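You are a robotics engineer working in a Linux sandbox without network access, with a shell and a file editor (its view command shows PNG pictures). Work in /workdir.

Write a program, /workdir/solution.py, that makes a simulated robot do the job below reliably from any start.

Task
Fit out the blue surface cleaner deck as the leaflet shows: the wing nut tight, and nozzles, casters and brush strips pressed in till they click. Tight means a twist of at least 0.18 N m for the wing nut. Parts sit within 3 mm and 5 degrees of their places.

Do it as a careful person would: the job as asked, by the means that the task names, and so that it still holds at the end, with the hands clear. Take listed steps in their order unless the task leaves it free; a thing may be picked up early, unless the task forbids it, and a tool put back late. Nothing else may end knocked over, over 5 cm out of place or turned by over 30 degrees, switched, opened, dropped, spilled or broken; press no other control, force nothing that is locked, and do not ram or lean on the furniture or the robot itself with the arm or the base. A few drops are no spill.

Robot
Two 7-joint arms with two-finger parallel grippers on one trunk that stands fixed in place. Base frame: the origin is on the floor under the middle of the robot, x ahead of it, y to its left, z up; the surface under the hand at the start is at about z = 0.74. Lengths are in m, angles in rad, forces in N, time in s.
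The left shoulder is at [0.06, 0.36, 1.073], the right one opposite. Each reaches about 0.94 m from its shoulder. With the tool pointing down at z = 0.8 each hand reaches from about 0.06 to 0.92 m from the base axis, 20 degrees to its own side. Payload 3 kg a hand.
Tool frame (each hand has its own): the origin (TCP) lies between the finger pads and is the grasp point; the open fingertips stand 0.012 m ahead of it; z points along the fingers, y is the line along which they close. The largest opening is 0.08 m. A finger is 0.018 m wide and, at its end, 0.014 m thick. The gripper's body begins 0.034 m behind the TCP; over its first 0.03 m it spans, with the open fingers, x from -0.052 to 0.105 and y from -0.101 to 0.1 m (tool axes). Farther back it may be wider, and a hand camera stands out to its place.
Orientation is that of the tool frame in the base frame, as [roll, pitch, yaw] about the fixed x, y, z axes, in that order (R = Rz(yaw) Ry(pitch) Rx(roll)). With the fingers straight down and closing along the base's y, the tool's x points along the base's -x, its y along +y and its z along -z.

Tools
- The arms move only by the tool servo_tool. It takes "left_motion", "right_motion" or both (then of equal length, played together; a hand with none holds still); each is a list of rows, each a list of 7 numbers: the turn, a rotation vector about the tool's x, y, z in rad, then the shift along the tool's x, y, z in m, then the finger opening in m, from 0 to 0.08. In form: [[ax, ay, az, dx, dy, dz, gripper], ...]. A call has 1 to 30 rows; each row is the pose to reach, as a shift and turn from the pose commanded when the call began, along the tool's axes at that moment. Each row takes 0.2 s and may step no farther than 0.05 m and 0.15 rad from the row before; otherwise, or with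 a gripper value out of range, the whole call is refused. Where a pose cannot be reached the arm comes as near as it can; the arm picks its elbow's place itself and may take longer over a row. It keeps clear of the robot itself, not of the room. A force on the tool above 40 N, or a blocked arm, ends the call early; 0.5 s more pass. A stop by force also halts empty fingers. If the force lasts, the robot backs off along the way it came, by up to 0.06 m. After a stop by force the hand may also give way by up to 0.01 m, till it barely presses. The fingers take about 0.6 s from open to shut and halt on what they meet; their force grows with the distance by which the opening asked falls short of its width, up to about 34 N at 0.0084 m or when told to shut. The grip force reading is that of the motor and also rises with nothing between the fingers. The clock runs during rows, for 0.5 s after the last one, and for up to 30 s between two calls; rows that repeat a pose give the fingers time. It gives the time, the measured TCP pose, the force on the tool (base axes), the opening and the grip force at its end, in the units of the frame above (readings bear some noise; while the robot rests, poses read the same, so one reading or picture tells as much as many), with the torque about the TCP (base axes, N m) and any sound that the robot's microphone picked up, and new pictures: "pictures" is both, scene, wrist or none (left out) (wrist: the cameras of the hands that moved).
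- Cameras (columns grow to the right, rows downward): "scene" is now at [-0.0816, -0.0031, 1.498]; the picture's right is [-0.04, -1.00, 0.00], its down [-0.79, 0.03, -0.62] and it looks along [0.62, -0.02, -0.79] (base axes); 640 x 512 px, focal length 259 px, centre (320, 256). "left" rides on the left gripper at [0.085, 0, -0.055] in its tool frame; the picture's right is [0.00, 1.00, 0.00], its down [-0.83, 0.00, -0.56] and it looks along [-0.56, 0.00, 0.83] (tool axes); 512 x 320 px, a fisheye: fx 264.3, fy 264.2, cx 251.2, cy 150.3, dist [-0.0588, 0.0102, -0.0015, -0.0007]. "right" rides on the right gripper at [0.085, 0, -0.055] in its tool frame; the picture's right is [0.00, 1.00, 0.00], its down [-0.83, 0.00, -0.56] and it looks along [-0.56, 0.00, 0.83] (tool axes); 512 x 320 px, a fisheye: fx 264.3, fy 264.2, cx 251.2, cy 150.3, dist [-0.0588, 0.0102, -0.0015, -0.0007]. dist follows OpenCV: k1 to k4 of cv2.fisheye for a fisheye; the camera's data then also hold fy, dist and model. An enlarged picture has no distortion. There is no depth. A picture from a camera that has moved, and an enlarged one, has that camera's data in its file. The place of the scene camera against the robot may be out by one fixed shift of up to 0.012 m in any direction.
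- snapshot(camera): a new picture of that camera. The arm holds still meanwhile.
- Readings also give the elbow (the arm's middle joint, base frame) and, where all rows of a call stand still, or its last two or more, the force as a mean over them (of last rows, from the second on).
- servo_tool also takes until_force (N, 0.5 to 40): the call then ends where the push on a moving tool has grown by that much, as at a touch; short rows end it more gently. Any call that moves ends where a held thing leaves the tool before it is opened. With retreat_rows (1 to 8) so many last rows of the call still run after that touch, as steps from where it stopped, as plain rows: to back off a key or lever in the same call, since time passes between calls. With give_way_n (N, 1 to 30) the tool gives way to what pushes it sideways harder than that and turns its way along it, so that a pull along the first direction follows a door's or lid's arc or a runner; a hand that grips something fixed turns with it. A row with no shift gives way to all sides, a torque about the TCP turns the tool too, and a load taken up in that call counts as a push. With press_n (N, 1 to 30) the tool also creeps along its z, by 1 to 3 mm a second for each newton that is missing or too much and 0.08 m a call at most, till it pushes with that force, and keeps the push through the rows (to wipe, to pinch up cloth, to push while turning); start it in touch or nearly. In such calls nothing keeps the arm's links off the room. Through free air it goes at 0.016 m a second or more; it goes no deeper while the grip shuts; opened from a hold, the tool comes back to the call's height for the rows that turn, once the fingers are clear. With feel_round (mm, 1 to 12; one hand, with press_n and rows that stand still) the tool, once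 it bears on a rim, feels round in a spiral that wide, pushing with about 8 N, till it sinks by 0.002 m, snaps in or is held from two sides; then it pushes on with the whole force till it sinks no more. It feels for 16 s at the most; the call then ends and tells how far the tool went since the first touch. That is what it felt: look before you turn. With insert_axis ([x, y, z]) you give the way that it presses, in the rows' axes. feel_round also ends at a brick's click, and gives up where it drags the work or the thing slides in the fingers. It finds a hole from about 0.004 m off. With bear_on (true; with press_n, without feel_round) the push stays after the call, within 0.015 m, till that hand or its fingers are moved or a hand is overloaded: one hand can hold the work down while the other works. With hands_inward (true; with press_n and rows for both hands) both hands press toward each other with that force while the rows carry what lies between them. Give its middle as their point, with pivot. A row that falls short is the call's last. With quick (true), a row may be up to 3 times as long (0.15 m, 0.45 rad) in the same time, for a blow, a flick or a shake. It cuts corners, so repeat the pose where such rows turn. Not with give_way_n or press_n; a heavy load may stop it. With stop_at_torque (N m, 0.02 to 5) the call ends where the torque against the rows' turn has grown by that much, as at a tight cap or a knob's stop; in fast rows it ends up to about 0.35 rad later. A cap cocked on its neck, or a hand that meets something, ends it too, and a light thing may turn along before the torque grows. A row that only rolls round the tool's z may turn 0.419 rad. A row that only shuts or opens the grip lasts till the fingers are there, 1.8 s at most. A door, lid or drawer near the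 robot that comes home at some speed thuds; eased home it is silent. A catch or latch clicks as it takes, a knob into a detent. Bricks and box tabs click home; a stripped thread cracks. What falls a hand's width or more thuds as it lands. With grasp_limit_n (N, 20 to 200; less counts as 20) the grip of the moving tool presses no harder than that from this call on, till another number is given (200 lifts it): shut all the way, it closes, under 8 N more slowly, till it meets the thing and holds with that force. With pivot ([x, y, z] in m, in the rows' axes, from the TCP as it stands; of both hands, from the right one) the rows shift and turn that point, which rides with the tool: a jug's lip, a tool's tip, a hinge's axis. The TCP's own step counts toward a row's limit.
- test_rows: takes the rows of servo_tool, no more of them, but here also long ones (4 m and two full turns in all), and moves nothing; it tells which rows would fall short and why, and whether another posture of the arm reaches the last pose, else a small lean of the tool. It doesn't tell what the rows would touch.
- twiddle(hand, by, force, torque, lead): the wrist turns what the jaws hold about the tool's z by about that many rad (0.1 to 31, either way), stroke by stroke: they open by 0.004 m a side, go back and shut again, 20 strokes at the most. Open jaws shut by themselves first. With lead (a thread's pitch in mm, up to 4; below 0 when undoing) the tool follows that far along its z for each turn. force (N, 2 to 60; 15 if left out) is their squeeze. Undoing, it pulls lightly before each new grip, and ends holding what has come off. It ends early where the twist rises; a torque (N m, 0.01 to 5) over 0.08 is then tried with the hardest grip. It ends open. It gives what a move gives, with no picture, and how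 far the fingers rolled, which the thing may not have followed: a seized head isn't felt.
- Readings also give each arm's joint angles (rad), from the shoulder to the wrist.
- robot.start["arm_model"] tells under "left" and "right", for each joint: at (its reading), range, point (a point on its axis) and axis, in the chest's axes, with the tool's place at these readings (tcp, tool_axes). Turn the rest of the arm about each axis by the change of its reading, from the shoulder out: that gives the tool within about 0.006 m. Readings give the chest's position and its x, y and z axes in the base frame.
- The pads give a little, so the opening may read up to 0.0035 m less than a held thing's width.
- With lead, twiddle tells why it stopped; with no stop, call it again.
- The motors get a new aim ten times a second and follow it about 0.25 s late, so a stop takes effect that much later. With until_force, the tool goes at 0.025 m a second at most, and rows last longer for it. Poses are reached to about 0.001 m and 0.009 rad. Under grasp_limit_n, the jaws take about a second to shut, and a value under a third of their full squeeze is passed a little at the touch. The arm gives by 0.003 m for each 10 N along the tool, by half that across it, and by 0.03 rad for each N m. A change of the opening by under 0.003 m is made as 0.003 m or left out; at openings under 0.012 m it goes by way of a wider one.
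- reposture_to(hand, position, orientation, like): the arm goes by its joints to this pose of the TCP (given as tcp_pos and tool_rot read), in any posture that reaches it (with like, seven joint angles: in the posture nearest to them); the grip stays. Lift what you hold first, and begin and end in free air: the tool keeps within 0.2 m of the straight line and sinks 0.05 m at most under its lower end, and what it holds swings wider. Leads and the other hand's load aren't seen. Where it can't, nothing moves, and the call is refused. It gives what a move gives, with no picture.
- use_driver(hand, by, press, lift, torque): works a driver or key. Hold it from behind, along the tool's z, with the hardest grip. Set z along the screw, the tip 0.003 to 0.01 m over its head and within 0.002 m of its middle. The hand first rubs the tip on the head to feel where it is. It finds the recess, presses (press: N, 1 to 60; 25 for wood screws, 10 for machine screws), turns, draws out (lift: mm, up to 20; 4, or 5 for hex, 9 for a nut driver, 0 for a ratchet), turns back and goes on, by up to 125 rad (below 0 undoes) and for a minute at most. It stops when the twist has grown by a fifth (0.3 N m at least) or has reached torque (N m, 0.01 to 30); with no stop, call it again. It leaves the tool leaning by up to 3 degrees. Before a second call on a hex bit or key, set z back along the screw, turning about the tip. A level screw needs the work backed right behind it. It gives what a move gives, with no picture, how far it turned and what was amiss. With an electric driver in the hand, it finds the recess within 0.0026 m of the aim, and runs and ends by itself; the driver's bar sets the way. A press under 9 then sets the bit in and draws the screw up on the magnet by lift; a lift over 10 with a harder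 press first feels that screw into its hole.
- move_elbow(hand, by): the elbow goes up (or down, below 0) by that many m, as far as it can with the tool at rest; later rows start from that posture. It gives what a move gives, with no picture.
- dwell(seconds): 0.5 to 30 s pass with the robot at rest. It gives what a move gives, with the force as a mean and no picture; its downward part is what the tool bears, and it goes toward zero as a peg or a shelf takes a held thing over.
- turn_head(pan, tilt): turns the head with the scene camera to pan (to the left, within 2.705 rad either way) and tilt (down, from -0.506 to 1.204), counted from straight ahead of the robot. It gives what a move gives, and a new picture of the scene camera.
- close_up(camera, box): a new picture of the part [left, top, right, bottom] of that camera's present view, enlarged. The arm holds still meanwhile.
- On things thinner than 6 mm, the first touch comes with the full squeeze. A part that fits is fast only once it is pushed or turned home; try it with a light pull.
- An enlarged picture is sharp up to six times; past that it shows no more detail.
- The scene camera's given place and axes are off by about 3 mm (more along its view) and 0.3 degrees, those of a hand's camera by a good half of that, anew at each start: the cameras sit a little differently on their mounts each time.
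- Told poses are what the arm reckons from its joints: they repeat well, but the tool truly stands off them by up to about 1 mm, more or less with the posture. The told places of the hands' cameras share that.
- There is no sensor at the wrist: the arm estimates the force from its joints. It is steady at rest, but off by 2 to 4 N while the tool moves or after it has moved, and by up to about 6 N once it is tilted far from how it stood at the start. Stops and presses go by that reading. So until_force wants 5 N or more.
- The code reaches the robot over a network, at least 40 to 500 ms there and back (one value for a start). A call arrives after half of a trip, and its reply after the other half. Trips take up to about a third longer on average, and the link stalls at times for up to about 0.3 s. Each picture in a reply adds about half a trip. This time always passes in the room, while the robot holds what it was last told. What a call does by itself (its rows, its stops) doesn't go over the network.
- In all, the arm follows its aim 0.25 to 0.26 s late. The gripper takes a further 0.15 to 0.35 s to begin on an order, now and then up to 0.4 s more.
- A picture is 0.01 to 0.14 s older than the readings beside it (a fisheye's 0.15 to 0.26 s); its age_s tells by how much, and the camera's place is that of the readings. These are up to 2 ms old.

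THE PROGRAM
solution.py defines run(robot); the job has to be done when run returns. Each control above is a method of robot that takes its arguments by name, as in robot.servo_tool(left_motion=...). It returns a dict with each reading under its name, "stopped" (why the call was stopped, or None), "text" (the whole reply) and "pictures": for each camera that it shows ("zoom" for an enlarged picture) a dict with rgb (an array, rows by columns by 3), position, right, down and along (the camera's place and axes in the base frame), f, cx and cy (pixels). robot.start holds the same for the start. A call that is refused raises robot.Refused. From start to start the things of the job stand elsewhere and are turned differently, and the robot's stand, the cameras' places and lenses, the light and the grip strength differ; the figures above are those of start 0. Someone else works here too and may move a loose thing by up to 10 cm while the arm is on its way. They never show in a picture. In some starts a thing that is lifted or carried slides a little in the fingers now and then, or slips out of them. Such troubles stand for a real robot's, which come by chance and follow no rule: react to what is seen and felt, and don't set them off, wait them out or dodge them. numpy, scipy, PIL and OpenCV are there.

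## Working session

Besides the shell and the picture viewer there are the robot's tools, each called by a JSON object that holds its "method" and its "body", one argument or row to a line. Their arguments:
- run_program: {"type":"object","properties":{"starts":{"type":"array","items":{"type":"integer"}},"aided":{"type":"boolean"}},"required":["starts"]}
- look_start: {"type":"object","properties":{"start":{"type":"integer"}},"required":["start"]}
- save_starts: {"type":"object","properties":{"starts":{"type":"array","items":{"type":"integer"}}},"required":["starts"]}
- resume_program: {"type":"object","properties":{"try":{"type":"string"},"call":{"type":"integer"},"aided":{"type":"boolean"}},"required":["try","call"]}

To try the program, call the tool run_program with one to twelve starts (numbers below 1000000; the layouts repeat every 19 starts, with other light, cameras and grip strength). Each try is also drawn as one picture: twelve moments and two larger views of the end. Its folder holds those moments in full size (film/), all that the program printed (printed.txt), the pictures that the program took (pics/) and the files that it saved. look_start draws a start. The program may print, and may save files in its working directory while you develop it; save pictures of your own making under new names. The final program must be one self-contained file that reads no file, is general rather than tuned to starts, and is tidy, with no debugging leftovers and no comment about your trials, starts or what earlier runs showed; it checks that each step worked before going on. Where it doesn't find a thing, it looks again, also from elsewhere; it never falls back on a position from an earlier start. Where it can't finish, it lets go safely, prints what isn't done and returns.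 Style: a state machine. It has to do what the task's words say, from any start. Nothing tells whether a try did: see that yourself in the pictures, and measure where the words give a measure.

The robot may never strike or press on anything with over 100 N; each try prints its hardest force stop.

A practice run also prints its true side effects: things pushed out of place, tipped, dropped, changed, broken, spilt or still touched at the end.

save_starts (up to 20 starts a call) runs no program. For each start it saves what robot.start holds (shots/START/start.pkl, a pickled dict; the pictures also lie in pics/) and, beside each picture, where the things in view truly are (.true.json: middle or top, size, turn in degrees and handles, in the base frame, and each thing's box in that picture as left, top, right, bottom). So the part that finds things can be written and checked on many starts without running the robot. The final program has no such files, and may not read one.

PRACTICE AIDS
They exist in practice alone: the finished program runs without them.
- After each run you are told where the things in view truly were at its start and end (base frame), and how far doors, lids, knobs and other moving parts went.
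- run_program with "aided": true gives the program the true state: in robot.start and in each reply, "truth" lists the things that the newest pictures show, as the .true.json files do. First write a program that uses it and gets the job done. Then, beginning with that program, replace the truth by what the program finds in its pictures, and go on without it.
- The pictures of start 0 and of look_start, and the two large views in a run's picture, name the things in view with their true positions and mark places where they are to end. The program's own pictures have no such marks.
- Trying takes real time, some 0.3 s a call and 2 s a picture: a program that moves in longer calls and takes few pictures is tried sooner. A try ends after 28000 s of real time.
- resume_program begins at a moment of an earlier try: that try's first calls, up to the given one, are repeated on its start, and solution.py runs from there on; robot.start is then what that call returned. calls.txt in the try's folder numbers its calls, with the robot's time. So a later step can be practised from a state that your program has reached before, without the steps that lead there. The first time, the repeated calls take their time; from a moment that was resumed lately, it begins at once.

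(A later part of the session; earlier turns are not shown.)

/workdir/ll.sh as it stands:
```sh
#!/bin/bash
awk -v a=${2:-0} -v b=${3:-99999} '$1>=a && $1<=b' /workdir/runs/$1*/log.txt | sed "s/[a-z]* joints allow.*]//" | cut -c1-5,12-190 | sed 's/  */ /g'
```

{"method": "run_program", "body": {
  "starts": [1,9,0,11]
}}

```text
start 1: the program ran to its end; ended at 1485 s after 710 calls; force stops 0; side effects: sc brush2 is still touched; picture: runs/032_start1/film.png
truly, at the start (base frame, m): ball bearing middle [0.356, -0.334, 0.744], turned -69.0 degrees; spray bar middle [0.552, -0.438, 0.749], turned -160.0 degrees; wing nut middle [0.324, -0.455, 0.747], turned 77.0 degrees; cleaner nozzle middle [0.415, -0.423, 0.75], turned -177.0 degrees; cleaner nozzle middle [0.291, -0.288, 0.75], turned -30.0 degrees; stem caster middle [0.671, -0.199, 0.753], turned -35.0 degrees; stem caster middle [0.732, -0.295, 0.753], turned 112.0 degrees; stem caster middle [0.382, -0.189, 0.753], turned 91.0 degrees; stem caster middle [0.27, -0.182, 0.753], turned 23.0 degrees; brush strip middle [0.398, 0.415, 0.758], turned 1.0 degrees; brush strip middle [0.469, 0.21, 0.758], turned 176.0 degrees; brush strip middle [0.46, 0.288, 0.758], turned 0.0 degrees; brush strip middle [0.46, 0.338, 0.758], turned 0.0 degrees; leaflet middle [0.749, 0.08, 0.873], turned -99.0 degrees; cleaner deck middle [0.465, -0.02, 0.79], turned -90.0 degrees; parts block middle [0.495, -0.275, 0.751], turned -90.0 degrees
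truly, at the end (base frame, m): ball bearing middle [0.465, -0.02, 0.796], turned 111.0 degrees; spray bar middle [0.465, -0.021, 0.81], turned -90.0 degrees; wing nut middle [0.465, -0.02, 0.827], turned 17.0 degrees; cleaner nozzle middle [0.465, 0.071, 0.82], turned 158.0 degrees; cleaner nozzle middle [0.465, -0.113, 0.82], turned -97.0 degrees; stem caster middle [0.348, -0.143, 0.82], turned -90.0 degrees; stem caster middle [0.582, -0.143, 0.82], turned -90.0 degrees; stem caster middle [0.348, 0.092, 0.82], turned -90.0 degrees; stem caster middle [0.582, 0.092, 0.82], turned -90.0 degrees; brush strip middle [0.398, 0.415, 0.758], turned 1.0 degrees; brush strip middle [0.469, 0.21, 0.758], turned 176.0 degrees; brush strip middle [0.3, 0.664, 1.076], turned 1.0 degrees; brush strip middle [0.46, 0.338, 0.758], turned 0.0 degrees; pressure knob middle [0.49, 0.68, 0.825], turned -90.0 degrees; new piston middle [0.43, 0.515, 0.772], turned -90.0 degrees; piston collar middle [0.43, 0.515, 0.747], turned -90.0 degrees
bearing fitted
bar fitted
pick: the nut lies otherwise than it seemed
hand_over: the nut has slid in the fingers
nut fitted and tight
nozzle fitted
nozzle fitted
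caster fitted
caster fitted
pick: the caster lies otherwise than it seemed
caster fitted
caster fitted
seat: the strip has slid in the fingers
seat: the strip has slid in the fingers
seat: the strip has slid in the fingers
seat: the strip has slid in the fingers
seat: the strip has slid in the fingers
seat: the strip has slid in the fingers
seat: the strip has slid in the fingers
not done: strip, strip, strip, strip

start 9: the program ran to its end; ended at 1476 s after 717 calls; force stops 0; side effects: sc brush2 is still touched; picture: runs/032_start9/film.png
truly, at the start (base frame, m): ball bearing middle [0.331, -0.091, 0.744], turned 106.0 degrees; spray bar middle [0.56, -0.383, 0.749], turned -2.0 degrees; wing nut middle [0.405, -0.261, 0.747], turned 89.0 degrees; cleaner nozzle middle [0.361, -0.239, 0.75], turned -69.0 degrees; cleaner nozzle middle [0.705, -0.327, 0.75], turned 41.0 degrees; stem caster middle [0.391, -0.402, 0.753], turned 170.0 degrees; stem caster middle [0.499, -0.187, 0.753], turned -81.0 degrees; stem caster middle [0.689, -0.218, 0.753], turned 15.0 degrees; stem caster middle [0.424, -0.194, 0.753], turned 100.0 degrees; brush strip middle [0.559, 0.173, 0.758], turned 5.0 degrees; brush strip middle [0.51, 0.238, 0.758], turned 0.0 degrees; brush strip middle [0.527, 0.318, 0.758], turned -7.0 degrees; brush strip middle [0.475, 0.404, 0.758], turned -180.0 degrees; cleaner deck middle [0.515, -0.02, 0.79], turned -90.0 degrees; parts block middle [0.545, -0.275, 0.751], turned -90.0 degrees; new piston middle [0.48, 0.515, 0.772], turned -90.0 degrees
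truly, at the end (base frame, m): ball bearing middle [0.516, -0.02, 0.796], turned 133.0 degrees; spray bar middle [0.515, -0.02, 0.81], turned 90.0 degrees; wing nut middle [0.515, -0.02, 0.827], turned 72.0 degrees; cleaner nozzle middle [0.515, -0.112, 0.82], turned -162.0 degrees; cleaner nozzle middle [0.515, 0.072, 0.82], turned 30.0 degrees; stem caster middle [0.633, -0.142, 0.82], turned -90.0 degrees; stem caster middle [0.398, 0.093, 0.82], turned -89.0 degrees; stem caster middle [0.633, 0.093, 0.82], turned -90.0 degrees; stem caster middle [0.398, -0.142, 0.82], turned -90.0 degrees; brush strip middle [0.559, 0.173, 0.758], turned 5.0 degrees; brush strip middle [0.469, 0.253, 0.758], turned -151.0 degrees; brush strip middle [0.299, 0.663, 1.074], turned 1.0 degrees; brush strip middle [0.475, 0.404, 0.758], turned -180.0 degrees; pressure knob middle [0.54, 0.68, 0.825], turned -90.0 degrees; new piston middle [0.48, 0.515, 0.772], turned -90.0 degrees; piston collar middle [0.48, 0.515, 0.747], turned -90.0 degrees
bearing fitted
bar fitted
pick: the right arm finds no clear way
nut fitted and tight
nozzle fitted
nozzle fitted
caster fitted
pick: the left hand did not get where it was sent
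caster fitted
pick: the left hand did not get where it was sent
pick: the right hand did not get where it was sent
pick: the right hand did not get where it was sent
caster fitted
pick: the caster lies otherwise than it seemed
caster fitted
seat: the strip has slid in the fingers
seat: the strip has slid in the fingers
seat: the strip has slid in the fingers
seat: the strip has slid in the fingers
seat: the strip has slid in the fingers
seat: the strip has slid in the fingers
seat: the strip has slid in the fingers
not done: strip, strip, strip, strip

start 0: the program ran to its end; ended at 137 s after 78 calls; force stops 0; side effects: none; picture: runs/032_start0/film.png
truly, at the start (base frame, m): ball bearing middle [0.351, -0.113, 0.744], turned 126.0 degrees; spray bar middle [0.569, -0.439, 0.749], turned 0.0 degrees; wing nut middle [0.401, -0.32, 0.747], turned -104.0 degrees; cleaner nozzle middle [0.668, -0.521, 0.75], turned 29.0 degrees; cleaner nozzle middle [0.345, -0.249, 0.75], turned 151.0 degrees; stem caster middle [0.699, -0.168, 0.753], turned 82.0 degrees; stem caster middle [0.401, -0.412, 0.753], turned -102.0 degrees; stem caster middle [0.564, -0.251, 0.753], turned -111.0 degrees; stem caster middle [0.536, -0.506, 0.753], turned -33.0 degrees; brush strip middle [0.415, 0.113, 0.758], turned -3.0 degrees; brush strip middle [0.514, 0.182, 0.758], turned -3.0 degrees; brush strip middle [0.51, 0.238, 0.758], turned 0.0 degrees; brush strip middle [0.526, 0.368, 0.758], turned -3.0 degrees; cleaner deck middle [0.515, -0.07, 0.79], turned -90.0 degrees; parts block middle [0.545, -0.325, 0.751], turned -90.0 degrees
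truly, at the end (base frame, m): ball bearing middle [0.515, -0.07, 0.796], turned -49.0 degrees; spray bar middle [0.569, -0.439, 0.749], turned 0.0 degrees; wing nut middle [0.401, -0.32, 0.747], turned -104.0 degrees; cleaner nozzle middle [0.668, -0.521, 0.75], turned 29.0 degrees; cleaner nozzle middle [0.345, -0.249, 0.75], turned 151.0 degrees; stem caster middle [0.699, -0.168, 0.753], turned 82.0 degrees; stem caster middle [0.401, -0.412, 0.753], turned -102.0 degrees; stem caster middle [0.564, -0.251, 0.753], turned -111.0 degrees; stem caster middle [0.536, -0.506, 0.753], turned -33.0 degrees; brush strip middle [0.415, 0.113, 0.758], turned -3.0 degrees; brush strip middle [0.514, 0.182, 0.758], turned -3.0 degrees; brush strip middle [0.51, 0.238, 0.758], turned 0.0 degrees; brush strip middle [0.526, 0.368, 0.758], turned -3.0 degrees; pressure knob middle [0.54, 0.63, 0.825], turned -90.0 degrees; scrap tray middle [0.51, 0.83, 0.753], turned -90.0 degrees; new piston middle [0.48, 0.465, 0.772], turned -90.0 degrees
seat: the bearing has slipped out of the left hand
not done: bearing, bar, nut, nozzle, nozzle, caster, caster, caster, caster, strip, strip, strip, strip

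start 11: the program ran to its end; ended at 1327 s after 738 calls; force stops 1, the hardest at 40 N; side effects: sc brush3 is still touched; picture: runs/032_start11/film.png
truly, at the start (base frame, m): ball bearing middle [0.44, -0.265, 0.744], turned 85.0 degrees; spray bar middle [0.648, -0.377, 0.749], turned 177.0 degrees; wing nut middle [0.395, -0.073, 0.747], turned 75.0 degrees; cleaner nozzle middle [0.737, -0.155, 0.75], turned 108.0 degrees; cleaner nozzle middle [0.441, -0.33, 0.75], turned 139.0 degrees; stem caster middle [0.822, -0.307, 0.753], turned -157.0 degrees; stem caster middle [0.653, -0.455, 0.753], turned 93.0 degrees; stem caster middle [0.767, -0.061, 0.753], turned -159.0 degrees; stem caster middle [0.484, -0.454, 0.753], turned -9.0 degrees; brush strip middle [0.468, 0.442, 0.758], turned -173.0 degrees; brush strip middle [0.505, 0.201, 0.758], turned -174.0 degrees; brush strip middle [0.547, 0.282, 0.758], turned 3.0 degrees; brush strip middle [0.481, 0.352, 0.758], turned 0.0 degrees; parts block middle [0.595, -0.275, 0.751], turned -90.0 degrees; cleaner deck middle [0.565, -0.02, 0.79], turned -90.0 degrees; new piston middle [0.53, 0.515, 0.772], turned -90.0 degrees
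truly, at the end (base frame, m): ball bearing middle [0.566, -0.02, 0.796], turned 122.0 degrees; spray bar middle [0.565, -0.02, 0.81], turned -91.0 degrees; wing nut middle [0.565, -0.02, 0.827], turned 88.0 degrees; cleaner nozzle middle [0.564, -0.112, 0.82], turned -60.0 degrees; cleaner nozzle middle [0.566, 0.071, 0.82], turned 170.0 degrees; stem caster middle [0.683, 0.092, 0.82], turned -91.0 degrees; stem caster middle [0.683, -0.142, 0.82], turned -90.0 degrees; stem caster middle [0.448, 0.092, 0.82], turned -90.0 degrees; stem caster middle [0.448, -0.142, 0.82], turned -90.0 degrees; brush strip middle [0.468, 0.442, 0.758], turned -173.0 degrees; brush strip middle [0.505, 0.201, 0.758], turned -174.0 degrees; brush strip middle [0.499, 0.274, 0.758], turned -177.0 degrees; brush strip middle [0.296, 0.663, 1.075], turned 3.0 degrees; pressure knob middle [0.59, 0.68, 0.825], turned -90.0 degrees; ceramic plunger middle [0.251, -0.94, 0.76], turned -180.0 degrees; new piston middle [0.53, 0.515, 0.772], turned -90.0 degrees
bearing fitted
seat: the bar has slipped out of the right hand
pick: the bar is not where it was
bar fitted
nut fitted and tight
nozzle fitted
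nozzle fitted
caster fitted
caster fitted
caster fitted
pick: the fingers did not get hold of the caster
pick: the caster lies otherwise than it seemed
lay_down: the caster has slipped out of the right hand
caster fitted
pick: the strip is not where it was
seat: the strip has slid in the fingers
seat: the strip has slid in the fingers
seat: the strip has slid in the fingers
seat: the strip has slid in the fingers
seat: the strip has slid in the fingers
seat: the strip has slid in the fingers
seat: the strip has slid in the fingers
not done: strip, strip, strip, strip
```

```bash
cd /workdir; for r in 032_start0 032_start11; do for n in $(grep "slipped" runs/$r/log.txt | awk '{print $1}'); do ./ll.sh $r $((n-4)) $n | grep -E "servo|repos|REF" | cut -c1-180; echo; done; done; grep -h -o "heard: .*" runs/032*/log.txt | sort | uniq -c; grep -E "above 40|force on the tool (rose|exceed)|40 N|limit" runs/032_start11/log.txt | cut -c1-220 | head
```

```text
 54 servo l dt 1.7 [0.3496, -0.1134, 0.7565] F [-0.9, 1.3, 2.8] Tz 0.05 w 0.0304 j7 -0.946 
 55 servo l dt 1.8 [0.3315, -0.1093, 0.8112] F [0.2, 1.4, 2.0] Tz 0.05 w 0.0304 j7 -0.998 
 56 servo l dt 2.6 [0.3305, -0.1093, 0.9808] F [-0.1, 1.7, 0.1] Tz -0.11 w 0.0304 j7 -1.534 
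 57 repos l dt 2.4 [0.4674, -0.0848, 1.0088] F [1.2, 2.3, 0.1] Tz -0.13 w 0.0304 j7 -0.431 
 58 repos l dt 2.3 [0.5116, -0.0688, 0.9817] F [1.6, 1.3, -1.4] Tz 0.17 w 0.0 j7 0.618 stopped (left hand): the held thing left the tool; the commanded pose is now the measure

 77 servo r dt 1.7 [0.6472, -0.377, 0.7762] F [2.3, -0.5, 0.9] Tz 0.06 w 0.0367 j7 0.026 
 78 servo r {'until_force': 10} dt 1.7 [0.6477, -0.3771, 0.7537] F [1.1, 1.0, 2.4] Tz 0.1 w 0.0367 j7 0.026 
 79 servo r dt 1.1 [0.6477, -0.3771, 0.7538] F [1.0, 1.2, 2.5] Tz 0.08 w 0.0258 j7 0.024 
 80 servo r dt 1.8 [0.6479, -0.377, 0.8134] F [1.4, -1.5, 1.3] Tz -0.07 w 0.0258 j7 0.026 
 81 servo r dt 1.9 [0.6483, -0.3769, 0.8921] F [2.1, -1.6, 2.9] Tz 0.15 w 0.0 j7 0.024 stopped in row 3 (right hand): the held thing left the tool; the commanded pose is now t

 497 servo r {'until_force': 10} dt 1.6 [0.4842, -0.4456, 0.7613] F [1.8, -2.1, 2.9] Tz 0.19 w 0.0696 j7 -2.897 
 498 servo r dt 1.7 [0.4841, -0.4457, 0.7612] F [1.9, -2.4, 2.9] Tz 0.19 w 0.0636 j7 -2.897 
 499 servo r dt 1.7 [0.4847, -0.4469, 0.8217] F [3.8, -0.6, 1.8] Tz -0.01 w 0.0636 j7 -3.074 
 500 servo r dt 4.3 [0.4858, -0.4465, 0.9802] F [2.5, -2.2, 1.5] Tz 0.18 w 0.0636 j7 -3.567 
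 501 repos r dt 1.7 [0.5875, -0.4224, 1.0014] F [5.3, -1.5, 1.5] Tz 0.18 w 0.0 j7 -2.946 stopped (right hand): the held thing left the tool; the commanded pose is now the measu

     18 heard: snap
      1 heard: thud stopped (left hand): the held thing left the tool; the commanded pose is now the measured one
      1 heard: thud stopped (right hand): the held thing left the tool; the commanded pose is now the measured one
 253   556        servo r {'until_force': 6} dt 1.5 [0.4529, -0.2435, 0.7526] F [0.6, -0.9, 3.6] Tz 0.18 w 0.0196 j7 -1.349 stopped in row 2 (right hand): the force on the tool passed its limit at 40 N (the readings are
```

```bash
cd /workdir; ls dev; wc -l dev/p*.py; cat build.py; cat dev/p1_geom.py
```

```text
base0.py
col.py
dbg.py
ed.py
exp0.py
exp1.py
exp1_keep.py
exp2.py
exp3.py
feas.py
feas2.py
feas3.py
lay0.py
layout.py
load.py
log.py
maps.py
meas.py
mktruth.py
off.py
old
p1_geom.py
p2_shapes.py
p3_fit.py
p3_more.py
p4_arm.py
p5_rig.py
p6_room.py
p7_plan.py
p8_bench.py
p9_job.py
rect.py
resume3.py
sv.py
t_id.py
t_wide.py
truths.pkl
truthworld.py
why.py
   244 dev/p1_geom.py
   125 dev/p2_shapes.py
   177 dev/p3_fit.py
   156 dev/p3_more.py
   116 dev/p4_arm.py
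   148 dev/p5_rig.py
   168 dev/p6_room.py
   260 dev/p7_plan.py
   351 dev/p8_bench.py
   463 dev/p9_job.py
  2208 total
"""build.py            -> clean solution; build.py log [stop=state] [resume=path/sNNNN_state.pkl] [file.py]"""
import glob,sys,os,zlib,base64
text=''.join(open(p).read() for p in sorted(glob.glob('/workdir/dev/p[0-9]*.py')))
for a in sys.argv[1:]:
    if a=='log': text+=open('/workdir/dev/log.py').read()
    elif a.startswith('stop='): text+='\nSTOP=%r\n'%(tuple(a[5:].split(',')),)
    elif a.startswith('resume='):
        b=os.path.basename(a[7:]); text+='\nRESUME=%r\n'%((int(b[1:5]),b[6:-4].rstrip('2'),base64.b64encode(zlib.compress(open(a[7:],'rb').read())).decode()),)
    else: text+=open('/workdir/dev/'+a).read()
compile(text,'solution.py','exec'); open('/workdir/solution.py','w').write(text)
"""Fits out the surface cleaner deck as its leaflet shows.

Order: bearing, spray bar, wing nut, two nozzles, four casters, four brush strips.
Things are found by colour and placed by fitting their shapes to the edges in
enlarged hand camera pictures.  A planner picks grips that clear the bench, and
stands lying parts upright by passing them from one hand to the other.  The job
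itself is the state machine in the class Job at the end of the file.

Lengths are in m, except in the drawings of the shapes, which are in mm.
"""
import functools
import itertools

import cv2
import numpy as np
from scipy.spatial import ConvexHull, cKDTree
from scipy.spatial.transform import Rotation

MM = 0.001
DEG = np.pi / 180
X, Y, Z = np.eye(3)
TABLE = 0.74
HANDS = ("right", "left")
OTHER = {"left": "right", "right": "left"}


# ---------------------------------------------------------------- poses

def frame(rot=None, pos=(0, 0, 0)):
    pose = np.eye(4)
    if rot is not None:
        pose[:3, :3] = rot
    pose[:3, 3] = pos
    return pose


def shift(x=0.0, y=0.0, z=0.0):
    return frame(None, (x, y, z))


def turn(axis, angle):
    return frame(cv2.Rodrigues(np.asarray(axis, float) * angle)[0])


def turn_about(point, rotvec):
    rot = cv2.Rodrigues(np.asarray(rotvec, float))[0]
    return frame(rot, point - rot @ point)


def inverse(pose):
    out = np.zeros_like(pose)
    rot = np.swapaxes(pose[..., :3, :3], -1, -2)
    out[..., :3, :3] = rot
    out[..., :3, 3] = -(rot @ pose[..., :3, 3:])[..., 0]
    out[..., 3, 3] = 1
    return out


def carry(pose, points):
    return np.asarray(points) @ pose[:3, :3].T + pose[:3, 3]


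def rotvec_of(pose):
    return Rotation.from_matrix(pose[..., :3, :3]).as_rotvec()


def yaw_of(pose):
    return np.arctan2(pose[1, 0], pose[0, 0])


def norm(v):
    return np.linalg.norm(v, axis=-1)


def unit(v):
    v = np.asarray(v, float)
    return v / np.maximum(norm(v), 1e-12)[..., None]


def heading(angle):
    return np.array([np.cos(angle), np.sin(angle), 0.0])


def angle_between(a, b):
    return np.arccos(np.clip(np.sum(unit(a) * unit(b), axis=-1), -1, 1))


def swing(a, b):
    """The shortest turn that takes direction a to direction b."""
    axis = np.cross(a, b)
    if norm(axis) < 1e-9:
        axis = np.cross(a, X if abs(a[0]) < 0.9 else Y)
    return turn(unit(axis), angle_between(a, b))


def gap_between(a, b):
    """Distance and angle between two poses."""
    return norm(a[:3, 3] - b[:3, 3]), norm(rotvec_of(inverse(a) @ b))


def alike(a, b):
    distance, angle = gap_between(a, b)
    return distance < 0.012 and angle < 10 * DEG


def blend(a, b, share):
    pose = a @ turn(rotvec_of(inverse(a) @ b), share)
    pose[:3, 3] = a[:3, 3] + share * (b[:3, 3] - a[:3, 3])
    return pose


def thin_out(points, spacing):
    """One of the points for each cube of that size."""
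    return points[np.unique(np.floor(points / spacing).astype(int), axis=0, return_index=True)[1]]


DOWN = frame(np.diag([-1.0, 1.0, -1.0]))


# ---------------------------------------------------------------- shapes

def lathe(profile, sides=36):
    """Corners of a turned solid about z; the profile lists (radius, z)."""
    angles = (np.arange(sides) + 0.5) * 2 * np.pi / sides
    return np.array([[r * np.cos(a), r * np.sin(a), z] for r, z in profile for a in angles])


def cuboid(xs, ys, zs):
    return np.array([[x, y, z] for x in xs for y in ys for z in zs], float)


def plate(outline, ys):
    """Corners of a flat solid; the outline lists (x, z)."""
    return np.array([[x, y, z] for x, z in outline for y in ys], float)


def line(start, end, normal, dark=(0, 0, 0)):
    """A straight edge on a face with that normal; dark points to its darker side, where that is known."""
    return [np.array([start, end, normal, dark], float)]


def arc(radius, z, normal=(0, 1), dark=(0, 0), span=(0, 2 * np.pi), pieces=36):
    """An edge round z; normal and dark are given as (outward, upward)."""
    angles = np.linspace(*span, pieces + 1)
    lines = []
    for a, b in zip(angles, angles[1:]):
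        axes = np.array([heading((a + b) / 2), Z])
        lines += line(radius * heading(a) + z * Z, radius * heading(b) + z * Z, normal @ axes, dark @ axes)
    return lines


def moved(pose, lines):
    return [np.vstack([carry(pose, rows[:2]), rows[2:] @ pose[:3, :3].T]) for rows in lines]


class Solid:
    """A convex piece of a thing.  Drawn pieces give edges to fit; painted ones bear the thing's colour."""

    def __init__(self, corners, painted=False, drawn=True, hides=True):
        self.hull = ConvexHull(np.asarray(corners, float) * MM)
        self.corners = self.hull.points[self.hull.vertices]
        self.planes = np.unique(np.round(self.hull.equations, 7), axis=0)
        self.painted, self.drawn, self.hides = painted, drawn, hides

    def holds(self, points, depth):
        return (points @ self.planes[:, :3].T + self.planes[:, 3]).max(axis=1) < -depth

    def edges(self):
        hull = self.hull
        for i, neighbours in enumerate(hull.neighbors):
            for k, j in enumerate(neighbours):
                a, b = hull.equations[i, :3], hull.equations[j, :3]
                if i < j and a @ b < 0.9999:
                    p, q = hull.points[np.delete(hull.simplices[i], k)]
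                    yield p, q, a, b

    def skin(self, spacing):
        points = []
        for a, b, c in self.hull.points[self.hull.simplices]:
            n = int(max(norm(b - a), norm(c - a), norm(c - b)) / spacing) + 1
            i, j = np.nonzero(np.add.outer(np.arange(n + 1), np.arange(n + 1)) <= n)
            points.append(a + np.outer(i / n, b - a) + np.outer(j / n, c - a))
        return np.concatenate(points)

    def blocks(self, points, eye):
        """Which points this solid hides from the eye."""
        height = points @ self.planes[:, :3].T + self.planes[:, 3] + 0.15 * MM
        climb = (eye @ self.planes[:, :3].T + self.planes[:, 3]) - height
        with np.errstate(divide="ignore", invalid="ignore"):
            crossing = -height / climb
        enter = np.where(climb < 0, crossing, 0).max(axis=1)
        leave = np.where(climb > 0, crossing, 1).min(axis=1)
        return np.maximum(enter, 0) < np.minimum(leave, 1)


class Screen:
    """Solids that hide what lies behind them."""

    def __init__(self, solids):
        self.solids, self.hiders = solids, [solid for solid in solids if solid.hides]
        self.middles = np.array([solid.corners.mean(axis=0) for solid in self.hiders]).reshape(-1, 3)
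        self.radii = np.array([norm(solid.corners - middle).max() for solid, middle in zip(self.hiders, self.middles)])

    def hidden(self, points, eye):
        blocked, ahead = np.zeros(len(points), bool), self.middles - eye
        crossed = np.sum(ahead ** 2, axis=1) - (unit(points - eye) @ ahead.T) ** 2 < self.radii ** 2
        for solid, near in zip(self.hiders, crossed.T):
            if near.any():
                blocked[near] |= solid.blocks(points[near], eye)
        return blocked


class Shape(Screen):
    """A rigid thing: convex solids, further lines that show on it, a cloud of surface points and spots of paint."""

    def __init__(self, solids, lines=(), step=1.0, spacing=2.5, bulk=None, paint=()):
        super().__init__(solids)
        edges = [(p, q, a, b, np.zeros(3), a @ b < 0.93) for s in solids if s.drawn for p, q, a, b in s.edges()]
        edges += [(p * MM, q * MM, n, n, dark, True) for p, q, n, dark in lines]
        rows = []
        for p, q, a, b, dark, crease in edges:
            count = max(1, round(norm(q - p) / (step * MM)))
            for share in (np.arange(count) + 0.5) / count:
                rows.append([*(p + share * (q - p)), *unit(q - p), *a, *b, *dark, crease, norm(q - p) / count])
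        rows = np.array(rows).reshape(-1, 17)
        for solid in self.hiders:
            rows = rows[~solid.holds(rows[:, :3], 0.2 * MM)]
        self.points, self.along, self.face_a, self.face_b, self.dark = np.split(rows[:, :15], 5, axis=1)
        self.crease, self.weight = rows[:, 15] > 0, rows[:, 16] / (step * MM)
        bulk = bulk or solids
        self.corners = np.concatenate([s.corners for s in bulk])
        self.cloud = thin_out(np.concatenate([s.skin(spacing * MM * 0.7) for s in bulk]), spacing * MM)
        self.centre = (self.corners.min(axis=0) + self.corners.max(axis=0)) / 2
        self.radius = norm(self.corners - self.centre).max()
        paint = [np.reshape(paint, (-1, 3)) * MM] + [s.skin(self.radius / 16) for s in solids if s.painted]
        self.paint = thin_out(np.concatenate(paint), self.radius / 12)
        self.paint = self.paint[::len(self.paint) // 250 + 1]

    def visible(self, eye):
        """Numbers of the edge samples that show from an eye in the shape's own frame."""
        sight = eye - self.points
        a, b = np.sum(sight * self.face_a, axis=1) > 0, np.sum(sight * self.face_b, axis=1) > 0
        shown = np.nonzero((a != b) | (a & self.crease))[0]
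        return shown[~self.hidden(self.points[shown], eye)]
```

```bash
cd /workdir; cat dev/p2_shapes.py dev/p3_fit.py
```

```text
# ---------------------------------------------------------------- the parts, as they sit when fitted (z up)

ALONG_X, ALONG_Y = turn(Y, np.pi / 2), turn(X, np.pi / 2)
STRIP_RADIUS, STRIP_HALF = 128, 43.9 * DEG


def bearing_shape():
    lines = [edge for r in (8.8, 10.3, 13.7) for edge in arc(r, 9) + arc(r, 0, (0, -1))]
    return Shape([Solid(lathe([(15.4, 0), (16, 0.6), (16, 8.4), (15.4, 9)]))], lines, paint=lathe([(12, 0), (12, 9)]))


def bar_shape():
    solids = [Solid(cuboid((-15, 15), (-13, 13), (0, 16))),
              Solid(carry(shift(z=8) @ ALONG_X, lathe([(6, -85), (6, 85)], 24)))]
    lines = []
    for side in (-1, 1):
        solids.append(Solid(lathe([(9.5, 0.5), (9.5, 18)]) + [92 * side, 0, 0], painted=True))
        lines += moved(shift(92 * side), arc(6.1, 18, pieces=24))
        for z, normal in ((16, Z), (0, -Z)):
            lines += line((-6.5, 4.7 * side, z), (6.5, 4.7 * side, z), normal)
            lines += line((6.5 * side, -4.7, z), (6.5 * side, 4.7, z), normal)
    return Shape(solids, lines, step=1.5)


def nut_shape():
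    wing = np.array([(6, 1.5), (12.2, 2.5), (20, 13), (19.1, 20), (13.3, 20), (6, 9.6)])
    solids = [Solid(plate(wing * [side, 1], (-2.2, 2.2)), painted=True) for side in (-1, 1)]
    hub = Solid(lathe([(7, 0), (7.5, 0.5), (7.5, 10.5), (7, 11)]), painted=True)
    return Shape([hub] + solids, arc(4.2, 11, pieces=18) + arc(4.2, 0, (0, -1), pieces=18), step=0.7, spacing=2)


def nozzle_shape():
    return Shape([Solid(lathe([(10.6, 0), (10.6, 12), (8.4, 14)]), painted=True),
                  Solid(lathe([(3.5, -13), (4.5, -12), (4.5, 0.5)], 24)),
                  Solid(lathe([(4.2, 13), (4.2, 14.5)], 24))], step=0.7, spacing=2)


def caster_shape():
    hub = shift(5, 0, 29) @ ALONG_Y
    cheek = [(-10.4, 5), (10.4, 5), (11, 32), (5, 36), (-1, 32)]
    return Shape([Solid(carry(hub, lathe([(15.4, -8), (18, -6), (18, 6), (15.4, 8)], 48)), painted=True),
                  Solid(lathe([(12.4, 0), (13, 0.6), (13, 6.1), (12.4, 6.7)])),
                  Solid(lathe([(4, -18), (5, -17), (5, 0.5)], 24)),
                  Solid(plate(cheek, (9.5, 11.7))), Solid(plate(cheek, (-11.7, -9.5)))])


def strip_shape():
    """The origin is the centre of its curve, at the level of its foot; its middle lies on +x."""
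    span, inner, outer = (-STRIP_HALF, STRIP_HALF), STRIP_RADIUS - 4, STRIP_RADIUS + 4
    angles = np.linspace(*span, 13)
    solids, lines = [], []
    for radii, zs in (((inner, outer), (0, 18)), ((inner + 1.5, outer - 1.5), (18, 36))):
        for ends in zip(angles, angles[1:]):
            corners = [r * heading(a) + z * Z for r in radii for a in ends for z in zs]
            solids.append(Solid(corners, painted=True, drawn=False, hides=False))
    for radius, side in ((inner, -1), (outer, 1)):
        lines += arc(radius, 0.3, (side, 0), (0, 1), span, 60)
    for side in (-1, 1):
        way, normal = heading(side * STRIP_HALF), heading(side * (STRIP_HALF + np.pi / 2))
        lines += line(inner * way + 0.3 * Z, outer * way + 0.3 * Z, normal, Z)
        for radius in (inner, outer):
            lines += line(radius * way + Z, radius * way + 17 * Z, Z)
    return Shape(solids, lines, step=2, spacing=3)


# ---------------------------------------------------------------- the deck and what stands round it

RIM, SOCKET_TOP, SOCKET_RADIUS, DECK_FLOOR = 80, 66, 165, 46
LUGS = [turn(Z, a * DEG) for a in (45, 135, 225, 315)]


def rim_lines():
    return [edge for r in (119.6, 122.3, 133.6, 136.2) for edge in arc(r, RIM, pieces=180)]


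def socket_solid(pose):
    return Solid(carry(pose, lathe([(12, 43), (12, SOCKET_TOP)])))


def spindle_solids():
    return [Solid(lathe([(19, DECK_FLOOR), (19, 51), (18, 52)])),
            Solid(lathe([(7.5, 51), (7.5, 59.7), (6.2, 61)])),
            Solid(np.vstack([cuboid((-6, 6), (-4.2, 4.2), (60, 75.8)), cuboid((-4.8, 4.8), (-3, 3), (77,))])),
            Solid(lathe([(3, 76), (3, 87.6), (2, 89)], 24))]


def deck_shape():
    """The origin is on the bench under the spindle; x is the long side of the spindle's key."""
    lugs = [lug @ shift(SOCKET_RADIUS) for lug in LUGS]
    lines = rim_lines() + [edge for lug in lugs for edge in moved(lug, arc(6.1, SOCKET_TOP, pieces=18))]
    solids = [socket_solid(lug) for lug in lugs]
    solids.append(Solid(lathe([(136, 42), (136, DECK_FLOOR)], 72), painted=True, drawn=False))
    for a in np.arange(36) * 10 * DEG:
        wall = [r * heading(a + d) + z * Z for r in (119, 136.8) for d in (0, 10 * DEG) for z in (42, RIM)]
        solids.append(Solid(wall, drawn=False))
    for lug in LUGS:
        solids += [Solid(carry(lug, cuboid(*box)), drawn=False)
                   for box in (((123, 177), (-18, 18), (0, 42)), ((0, 180), (-21, 21), (0, 4)), ((135, 155), (-3, 3), (42, 63)))]
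    shade = Solid(lathe([(142, 0), (142, 0.5)]), drawn=False, hides=False)
    return Shape(solids + [shade], lines, step=4, spacing=4, bulk=solids + spindle_solids())


BLOCK_HOLES = [(x, y) for x in (-30, 30) for y in (-68, 0, 68)]


def block_shape():
    holes = [edge for x, y in BLOCK_HOLES for edge in moved(shift(x, y), arc(5.3, 22, dark=(-1, 0), pieces=12))]
    return Shape([Solid(cuboid((-60, 60), (-100, 100), (0, 22)), painted=True)], holes, step=4, spacing=4)


def leaflet_shape():
    """The origin is the middle of the panel's foot; it leans back along x."""
    panel = Solid(plate([(0, 2), (3, 0), (152, 263), (149, 265)], (-210, 210)), painted=True)
    prop = Solid(plate([(0, 0), (190, 0), (95, 160)], (-210, 210)), drawn=False, hides=False)
    return Shape([panel], step=8, spacing=8, bulk=[panel, prop])


SHAPES = {"bearing": bearing_shape(), "bar": bar_shape(), "nut": nut_shape(), "nozzle": nozzle_shape(),
          "caster": caster_shape(), "strip": strip_shape(), "block": block_shape(), "deck": deck_shape(),
          "leaflet": leaflet_shape(), "spindle": Shape(spindle_solids(), step=0.8),
          "socket": Shape([socket_solid(np.eye(4))], arc(6.1, SOCKET_TOP, pieces=18), step=0.7),
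          "bar end": Shape([Solid(lathe([(9.5, 0.5), (9.5, 18)]))], arc(6.1, 18, pieces=18), step=0.7),
          "clutter": Shape([Solid(lathe([(25, 0), (25, 70)]))], step=8, spacing=4)}


# ---------------------------------------------------------------- pictures

# Ranges of hue, saturation and lightness; the bench has lightness 1.
COLOURS = {"red": ((-20, 10), (0.33, 1), (0.3, 9)), "green": ((100, 160), (0.47, 1), (0.25, 9)),
           "brass": ((35, 64), (0.56, 1), (0.4, 9)), "wood": ((12, 44), (0.16, 0.68), (0.5, 9)),
           "blue": ((205, 240), (0.4, 1), (0.3, 9)), "black": ((0, 360), (0, 0.45), (0, 0.6)),
           "white": ((0, 360), (0, 0.3), (1.25, 9))}


def camera_pose(picture):
    axes = np.array([picture["right"], picture["down"], picture["along"]], float).T
    return frame(Rotation.from_matrix(axes).as_matrix(), picture["position"])


class View:
    """A picture without distortion, with its camera's pose and the things that hide parts of it."""

    def __init__(self, picture, pose, screens=()):
        self.rgb = np.asarray(picture["rgb"])
        self.f = picture["f"]
        self.middle = np.array([picture["cx"], picture["cy"]]) - 0.5
        self.size = np.array(self.rgb.shape[1::-1])
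        self.pose, self.eye = pose, pose[:3, 3]
        self.screens, self.known = list(screens), []
        self.slopes = {}

    def project(self, points):
        local = (np.asarray(points) - self.eye) @ self.pose[:3, :3]
        return self.middle + self.f * local[..., :2] / np.maximum(local[..., 2:], 1e-3)

    def on_level(self, pixels, z):
        """Where the rays through these pixels meet a level plane."""
        flat = (np.asarray(pixels, float) - self.middle) / self.f
        rays = np.concatenate([flat, np.ones_like(flat[..., :1])], axis=-1) @ self.pose[:3, :3].T
        return self.eye + rays * ((z - self.eye[2]) / np.minimum(rays[..., 2:], -1e-3))

    def shows(self, points, owner=None):
        """Which points are in the picture and hidden by nothing, leaving aside the shape that they belong to."""
        pixels = self.project(points)
        shown = np.all((pixels >= 2) & (pixels <= self.size - 3), axis=-1)
        for shape, pose in self.screens:
            if shape is not owner:
                back = inverse(pose)
                shown[shown] = ~shape.hidden(carry(back, points[shown]), carry(back, self.eye))
        return shown

    def scale(self, point):
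        """Pixels to the metre at that point."""
        return self.f / max(norm(point - self.eye), 0.02)

    def masks(self):
        """For each colour, where the picture has it.  Colours are judged against the grey of the bench."""
        soft = cv2.GaussianBlur(self.rgb.astype(np.float32), (0, 0), 0.7) + 1
        width, height = self.size // 5
        inner = soft[height:-height, width:-width]
        plain = inner[(np.ptp(inner, axis=2) < 0.2 * inner.max(axis=2)) & (inner.max(axis=2) > 50)]
        grey = np.median(plain, axis=0) if len(plain) > 2000 else np.float32(110)
        hue, depth, light = cv2.split(cv2.cvtColor(soft / grey, cv2.COLOR_RGB2HSV))
        masks = {colour: ((hue - hues[0]) % 360 <= hues[1] - hues[0]) & (depth >= depths[0]) & (depth <= depths[1])
                 & (light >= lights[0]) & (light <= lights[1]) for colour, (hues, depths, lights) in COLOURS.items()}
        widest = int(min(0.055 * self.scale(self.on_level(self.size / 2, TABLE)), 250))
        masks["black"] &= light < 0.58 * cv2.morphologyEx(light, cv2.MORPH_CLOSE, np.ones((widest, widest)))
        return masks

    def outline(self, shape, pose, grow=0.0):
        """The pixels that a thing covers."""
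        mask = np.zeros(self.size[::-1], np.uint8)
        for solid in shape.solids:
            corners = carry(pose, solid.corners)
            if ((corners - self.eye) @ self.pose[:3, 2]).min() > 0.01:
                cv2.fillConvexPoly(mask, cv2.convexHull(np.round(self.project(corners)).astype(np.int32)), 1)
        return cv2.distanceTransform(1 - mask, cv2.DIST_L2, 3) <= grow * self.scale(self.on_level(self.size / 2, TABLE))

    def covered(self, shape):
        """The pixels of the things of that shape which are known already."""
        return np.any([self.outline(shape, pose, 3 * MM) for other, pose in self.known if other is shape], axis=0)

    def blobs(self, colour, z, skip=False):
        """The patches of a colour, large ones first: the middle pixel of each, and its area at about that height."""
        mask = (self.masks[colour] & ~np.asarray(skip)).astype(np.uint8)
        _, _, stats, middles = cv2.connectedComponentsWithStats(cv2.morphologyEx(mask, cv2.MORPH_CLOSE, np.ones((3, 3))))
        return [(middle, count / self.scale(self.on_level(middle, z)) ** 2)
                for middle, count in sorted(zip(middles[1:], stats[1:, 4]), key=lambda blob: -blob[1]) if count > 5]

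    def slope(self, blur):
        """The picture's slopes along its columns and rows, at about that blur."""
        level = int(np.clip(round(2 * np.log2(max(blur, 0.7))), -1, 7))
        if level not in self.slopes:
            sigma = 2 ** (level / 2)
            soft = cv2.GaussianBlur(self.rgb.astype(np.float32), (0, 0), sigma)
            gain = np.hypot(sigma, 1.0) * 2.5 / 8
            self.slopes[level] = [cv2.Sobel(soft, cv2.CV_32F, *d) * gain for d in ((1, 0), (0, 1))]
        return self.slopes[level]


def sample(image, pixels):
    pixels = pixels.astype(np.float32)
    return cv2.remap(image, pixels[..., 0], pixels[..., 1], cv2.INTER_LINEAR, borderMode=cv2.BORDER_REPLICATE)


class Match:
    """The picture's edges next to the edges of a shape at a pose."""

    def __init__(self, shape, pose, view, reach):
        shown = shape.visible(carry(inverse(pose), view.eye))
        self.whole = shape.weight[shown].sum()
        shown = shown[view.shows(carry(pose, shape.points[shown]), shape)]
        self.view, self.local, self.shown = view, shape.points[shown], shape.weight[shown].sum()
        scale = view.scale(carry(pose, shape.centre))
        points = carry(pose, self.local)
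        pixels = view.project(points)
        along, dark = (view.project(points + way[shown] @ pose[:3, :3].T * 1e-4) - pixels
                       for way in (shape.along, shape.dark))
        self.share = shape.weight[shown] * np.minimum(norm(along) / 1e-4 / scale, 1)
        along = unit(along)
        self.across = along[:, ::-1] * [1, -1]
        self.span = max(reach * scale, 2.0)
        self.edge, self.clear = pixels, np.zeros(len(pixels))
        if len(pixels):
            self.search(pixels, along, np.sign(np.sum(dark * self.across, axis=1)))

    def search(self, pixels, along, dark_side):
        steps = np.linspace(-1, 1, 21) * self.span
        probes = pixels[:, None] + steps[None, :, None] * self.across[:, None]
        dx, dy = (sample(s, probes) for s in self.view.slope(self.span / 7))
        square, aslant = (dx * d[:, 0, None, None] + dy * d[:, 1, None, None] for d in (self.across, along))
        square, aslant = norm(square) * (square.sum(axis=2) * dark_side[:, None] <= 0), norm(aslant)
        rise = square[:, 1:-1]
        peak = (rise >= square[:, :-2]) & (rise > square[:, 2:]) & (rise > 9) & (rise > 1.6 * aslant[:, 1:-1])
        merit = peak * rise / (rise + 40) * np.exp(-0.5 * (steps[1:-1] / (0.6 * self.span)) ** 2)
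        rows, best = np.arange(len(pixels)), merit.argmax(axis=1) + 1
        before, at, after = (square[rows, best + k] for k in (-1, 0, 1))
        between = np.clip(0.5 * (before - after) / np.minimum(before - 2 * at + after, -1e-6), -0.5, 0.5)
        self.edge = pixels + (steps[best] + between * (steps[1] - steps[0]))[:, None] * self.across
        self.clear = (merit.max(axis=1) > 0) * at / (at + 20)

    def misses(self, pose):
        return np.sum((self.edge - self.view.project(carry(pose, self.local))) * self.across, axis=1)

    def equations(self, pose, centre):
        """Normal equations for a small turn about the centre and a shift."""
        points, rot = carry(pose, self.local), self.view.pose[:3, :3]
        local = (points - self.view.eye) @ rot
        depth = local[:, 2:]
        pull = np.hstack([self.across, -np.sum(self.across * local[:, :2], axis=1, keepdims=True) / depth])
        pull = pull * self.view.f / depth @ rot.T
        rows, miss = np.hstack([np.cross(points - centre, pull), pull]), self.misses(pose)
        weight = self.share * self.clear / (1 + (miss / (0.3 * self.span)) ** 2) ** 2 / (0.5 * self.span) ** 2
        return rows.T @ (rows * weight[:, None]), rows.T @ (miss * weight)


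class Fit:
    """A pose fitted to pictures: score is the share of the edges in view that were found, seen the share in view."""

    def __init__(self, shape, guess, views, leeway, reaches, axes=None):
        """leeway: how far the guess may be out, as three turns and three shifts along these axes."""
        basis = np.kron(np.eye(2), np.eye(3) if axes is None else axes[:3, :3])
        stiffness = basis @ np.diag(1 / np.square(leeway)) @ basis.T
        pose, home = guess, carry(guess, shape.centre)
        for reach in reaches:
            matches = [Match(shape, pose, view, reach * MM) for view in views]
            for _ in range(3):
                centre = carry(pose, shape.centre)
                lhs = stiffness.copy()
                rhs = -stiffness @ np.concatenate([rotvec_of(pose @ inverse(guess)), centre - home])
                for match in matches:
                    a, b = match.equations(pose, centre)
                    lhs, rhs = lhs + a, rhs + b
                step = np.linalg.solve(lhs, rhs)
                pose = shift(*step[3:]) @ turn_about(centre, step[:3]) @ pose
        found = sum((m.share * (m.clear > 0) * (np.abs(m.misses(pose)) < 0.45 * m.span)).sum() for m in matches)
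        self.pose, self.matches = pose, matches
        self.score = found / max(sum(m.share.sum() for m in matches), 1e-6)
        self.seen = sum(m.shown for m in matches) / max(sum(m.whole for m in matches), 1e-6)
```

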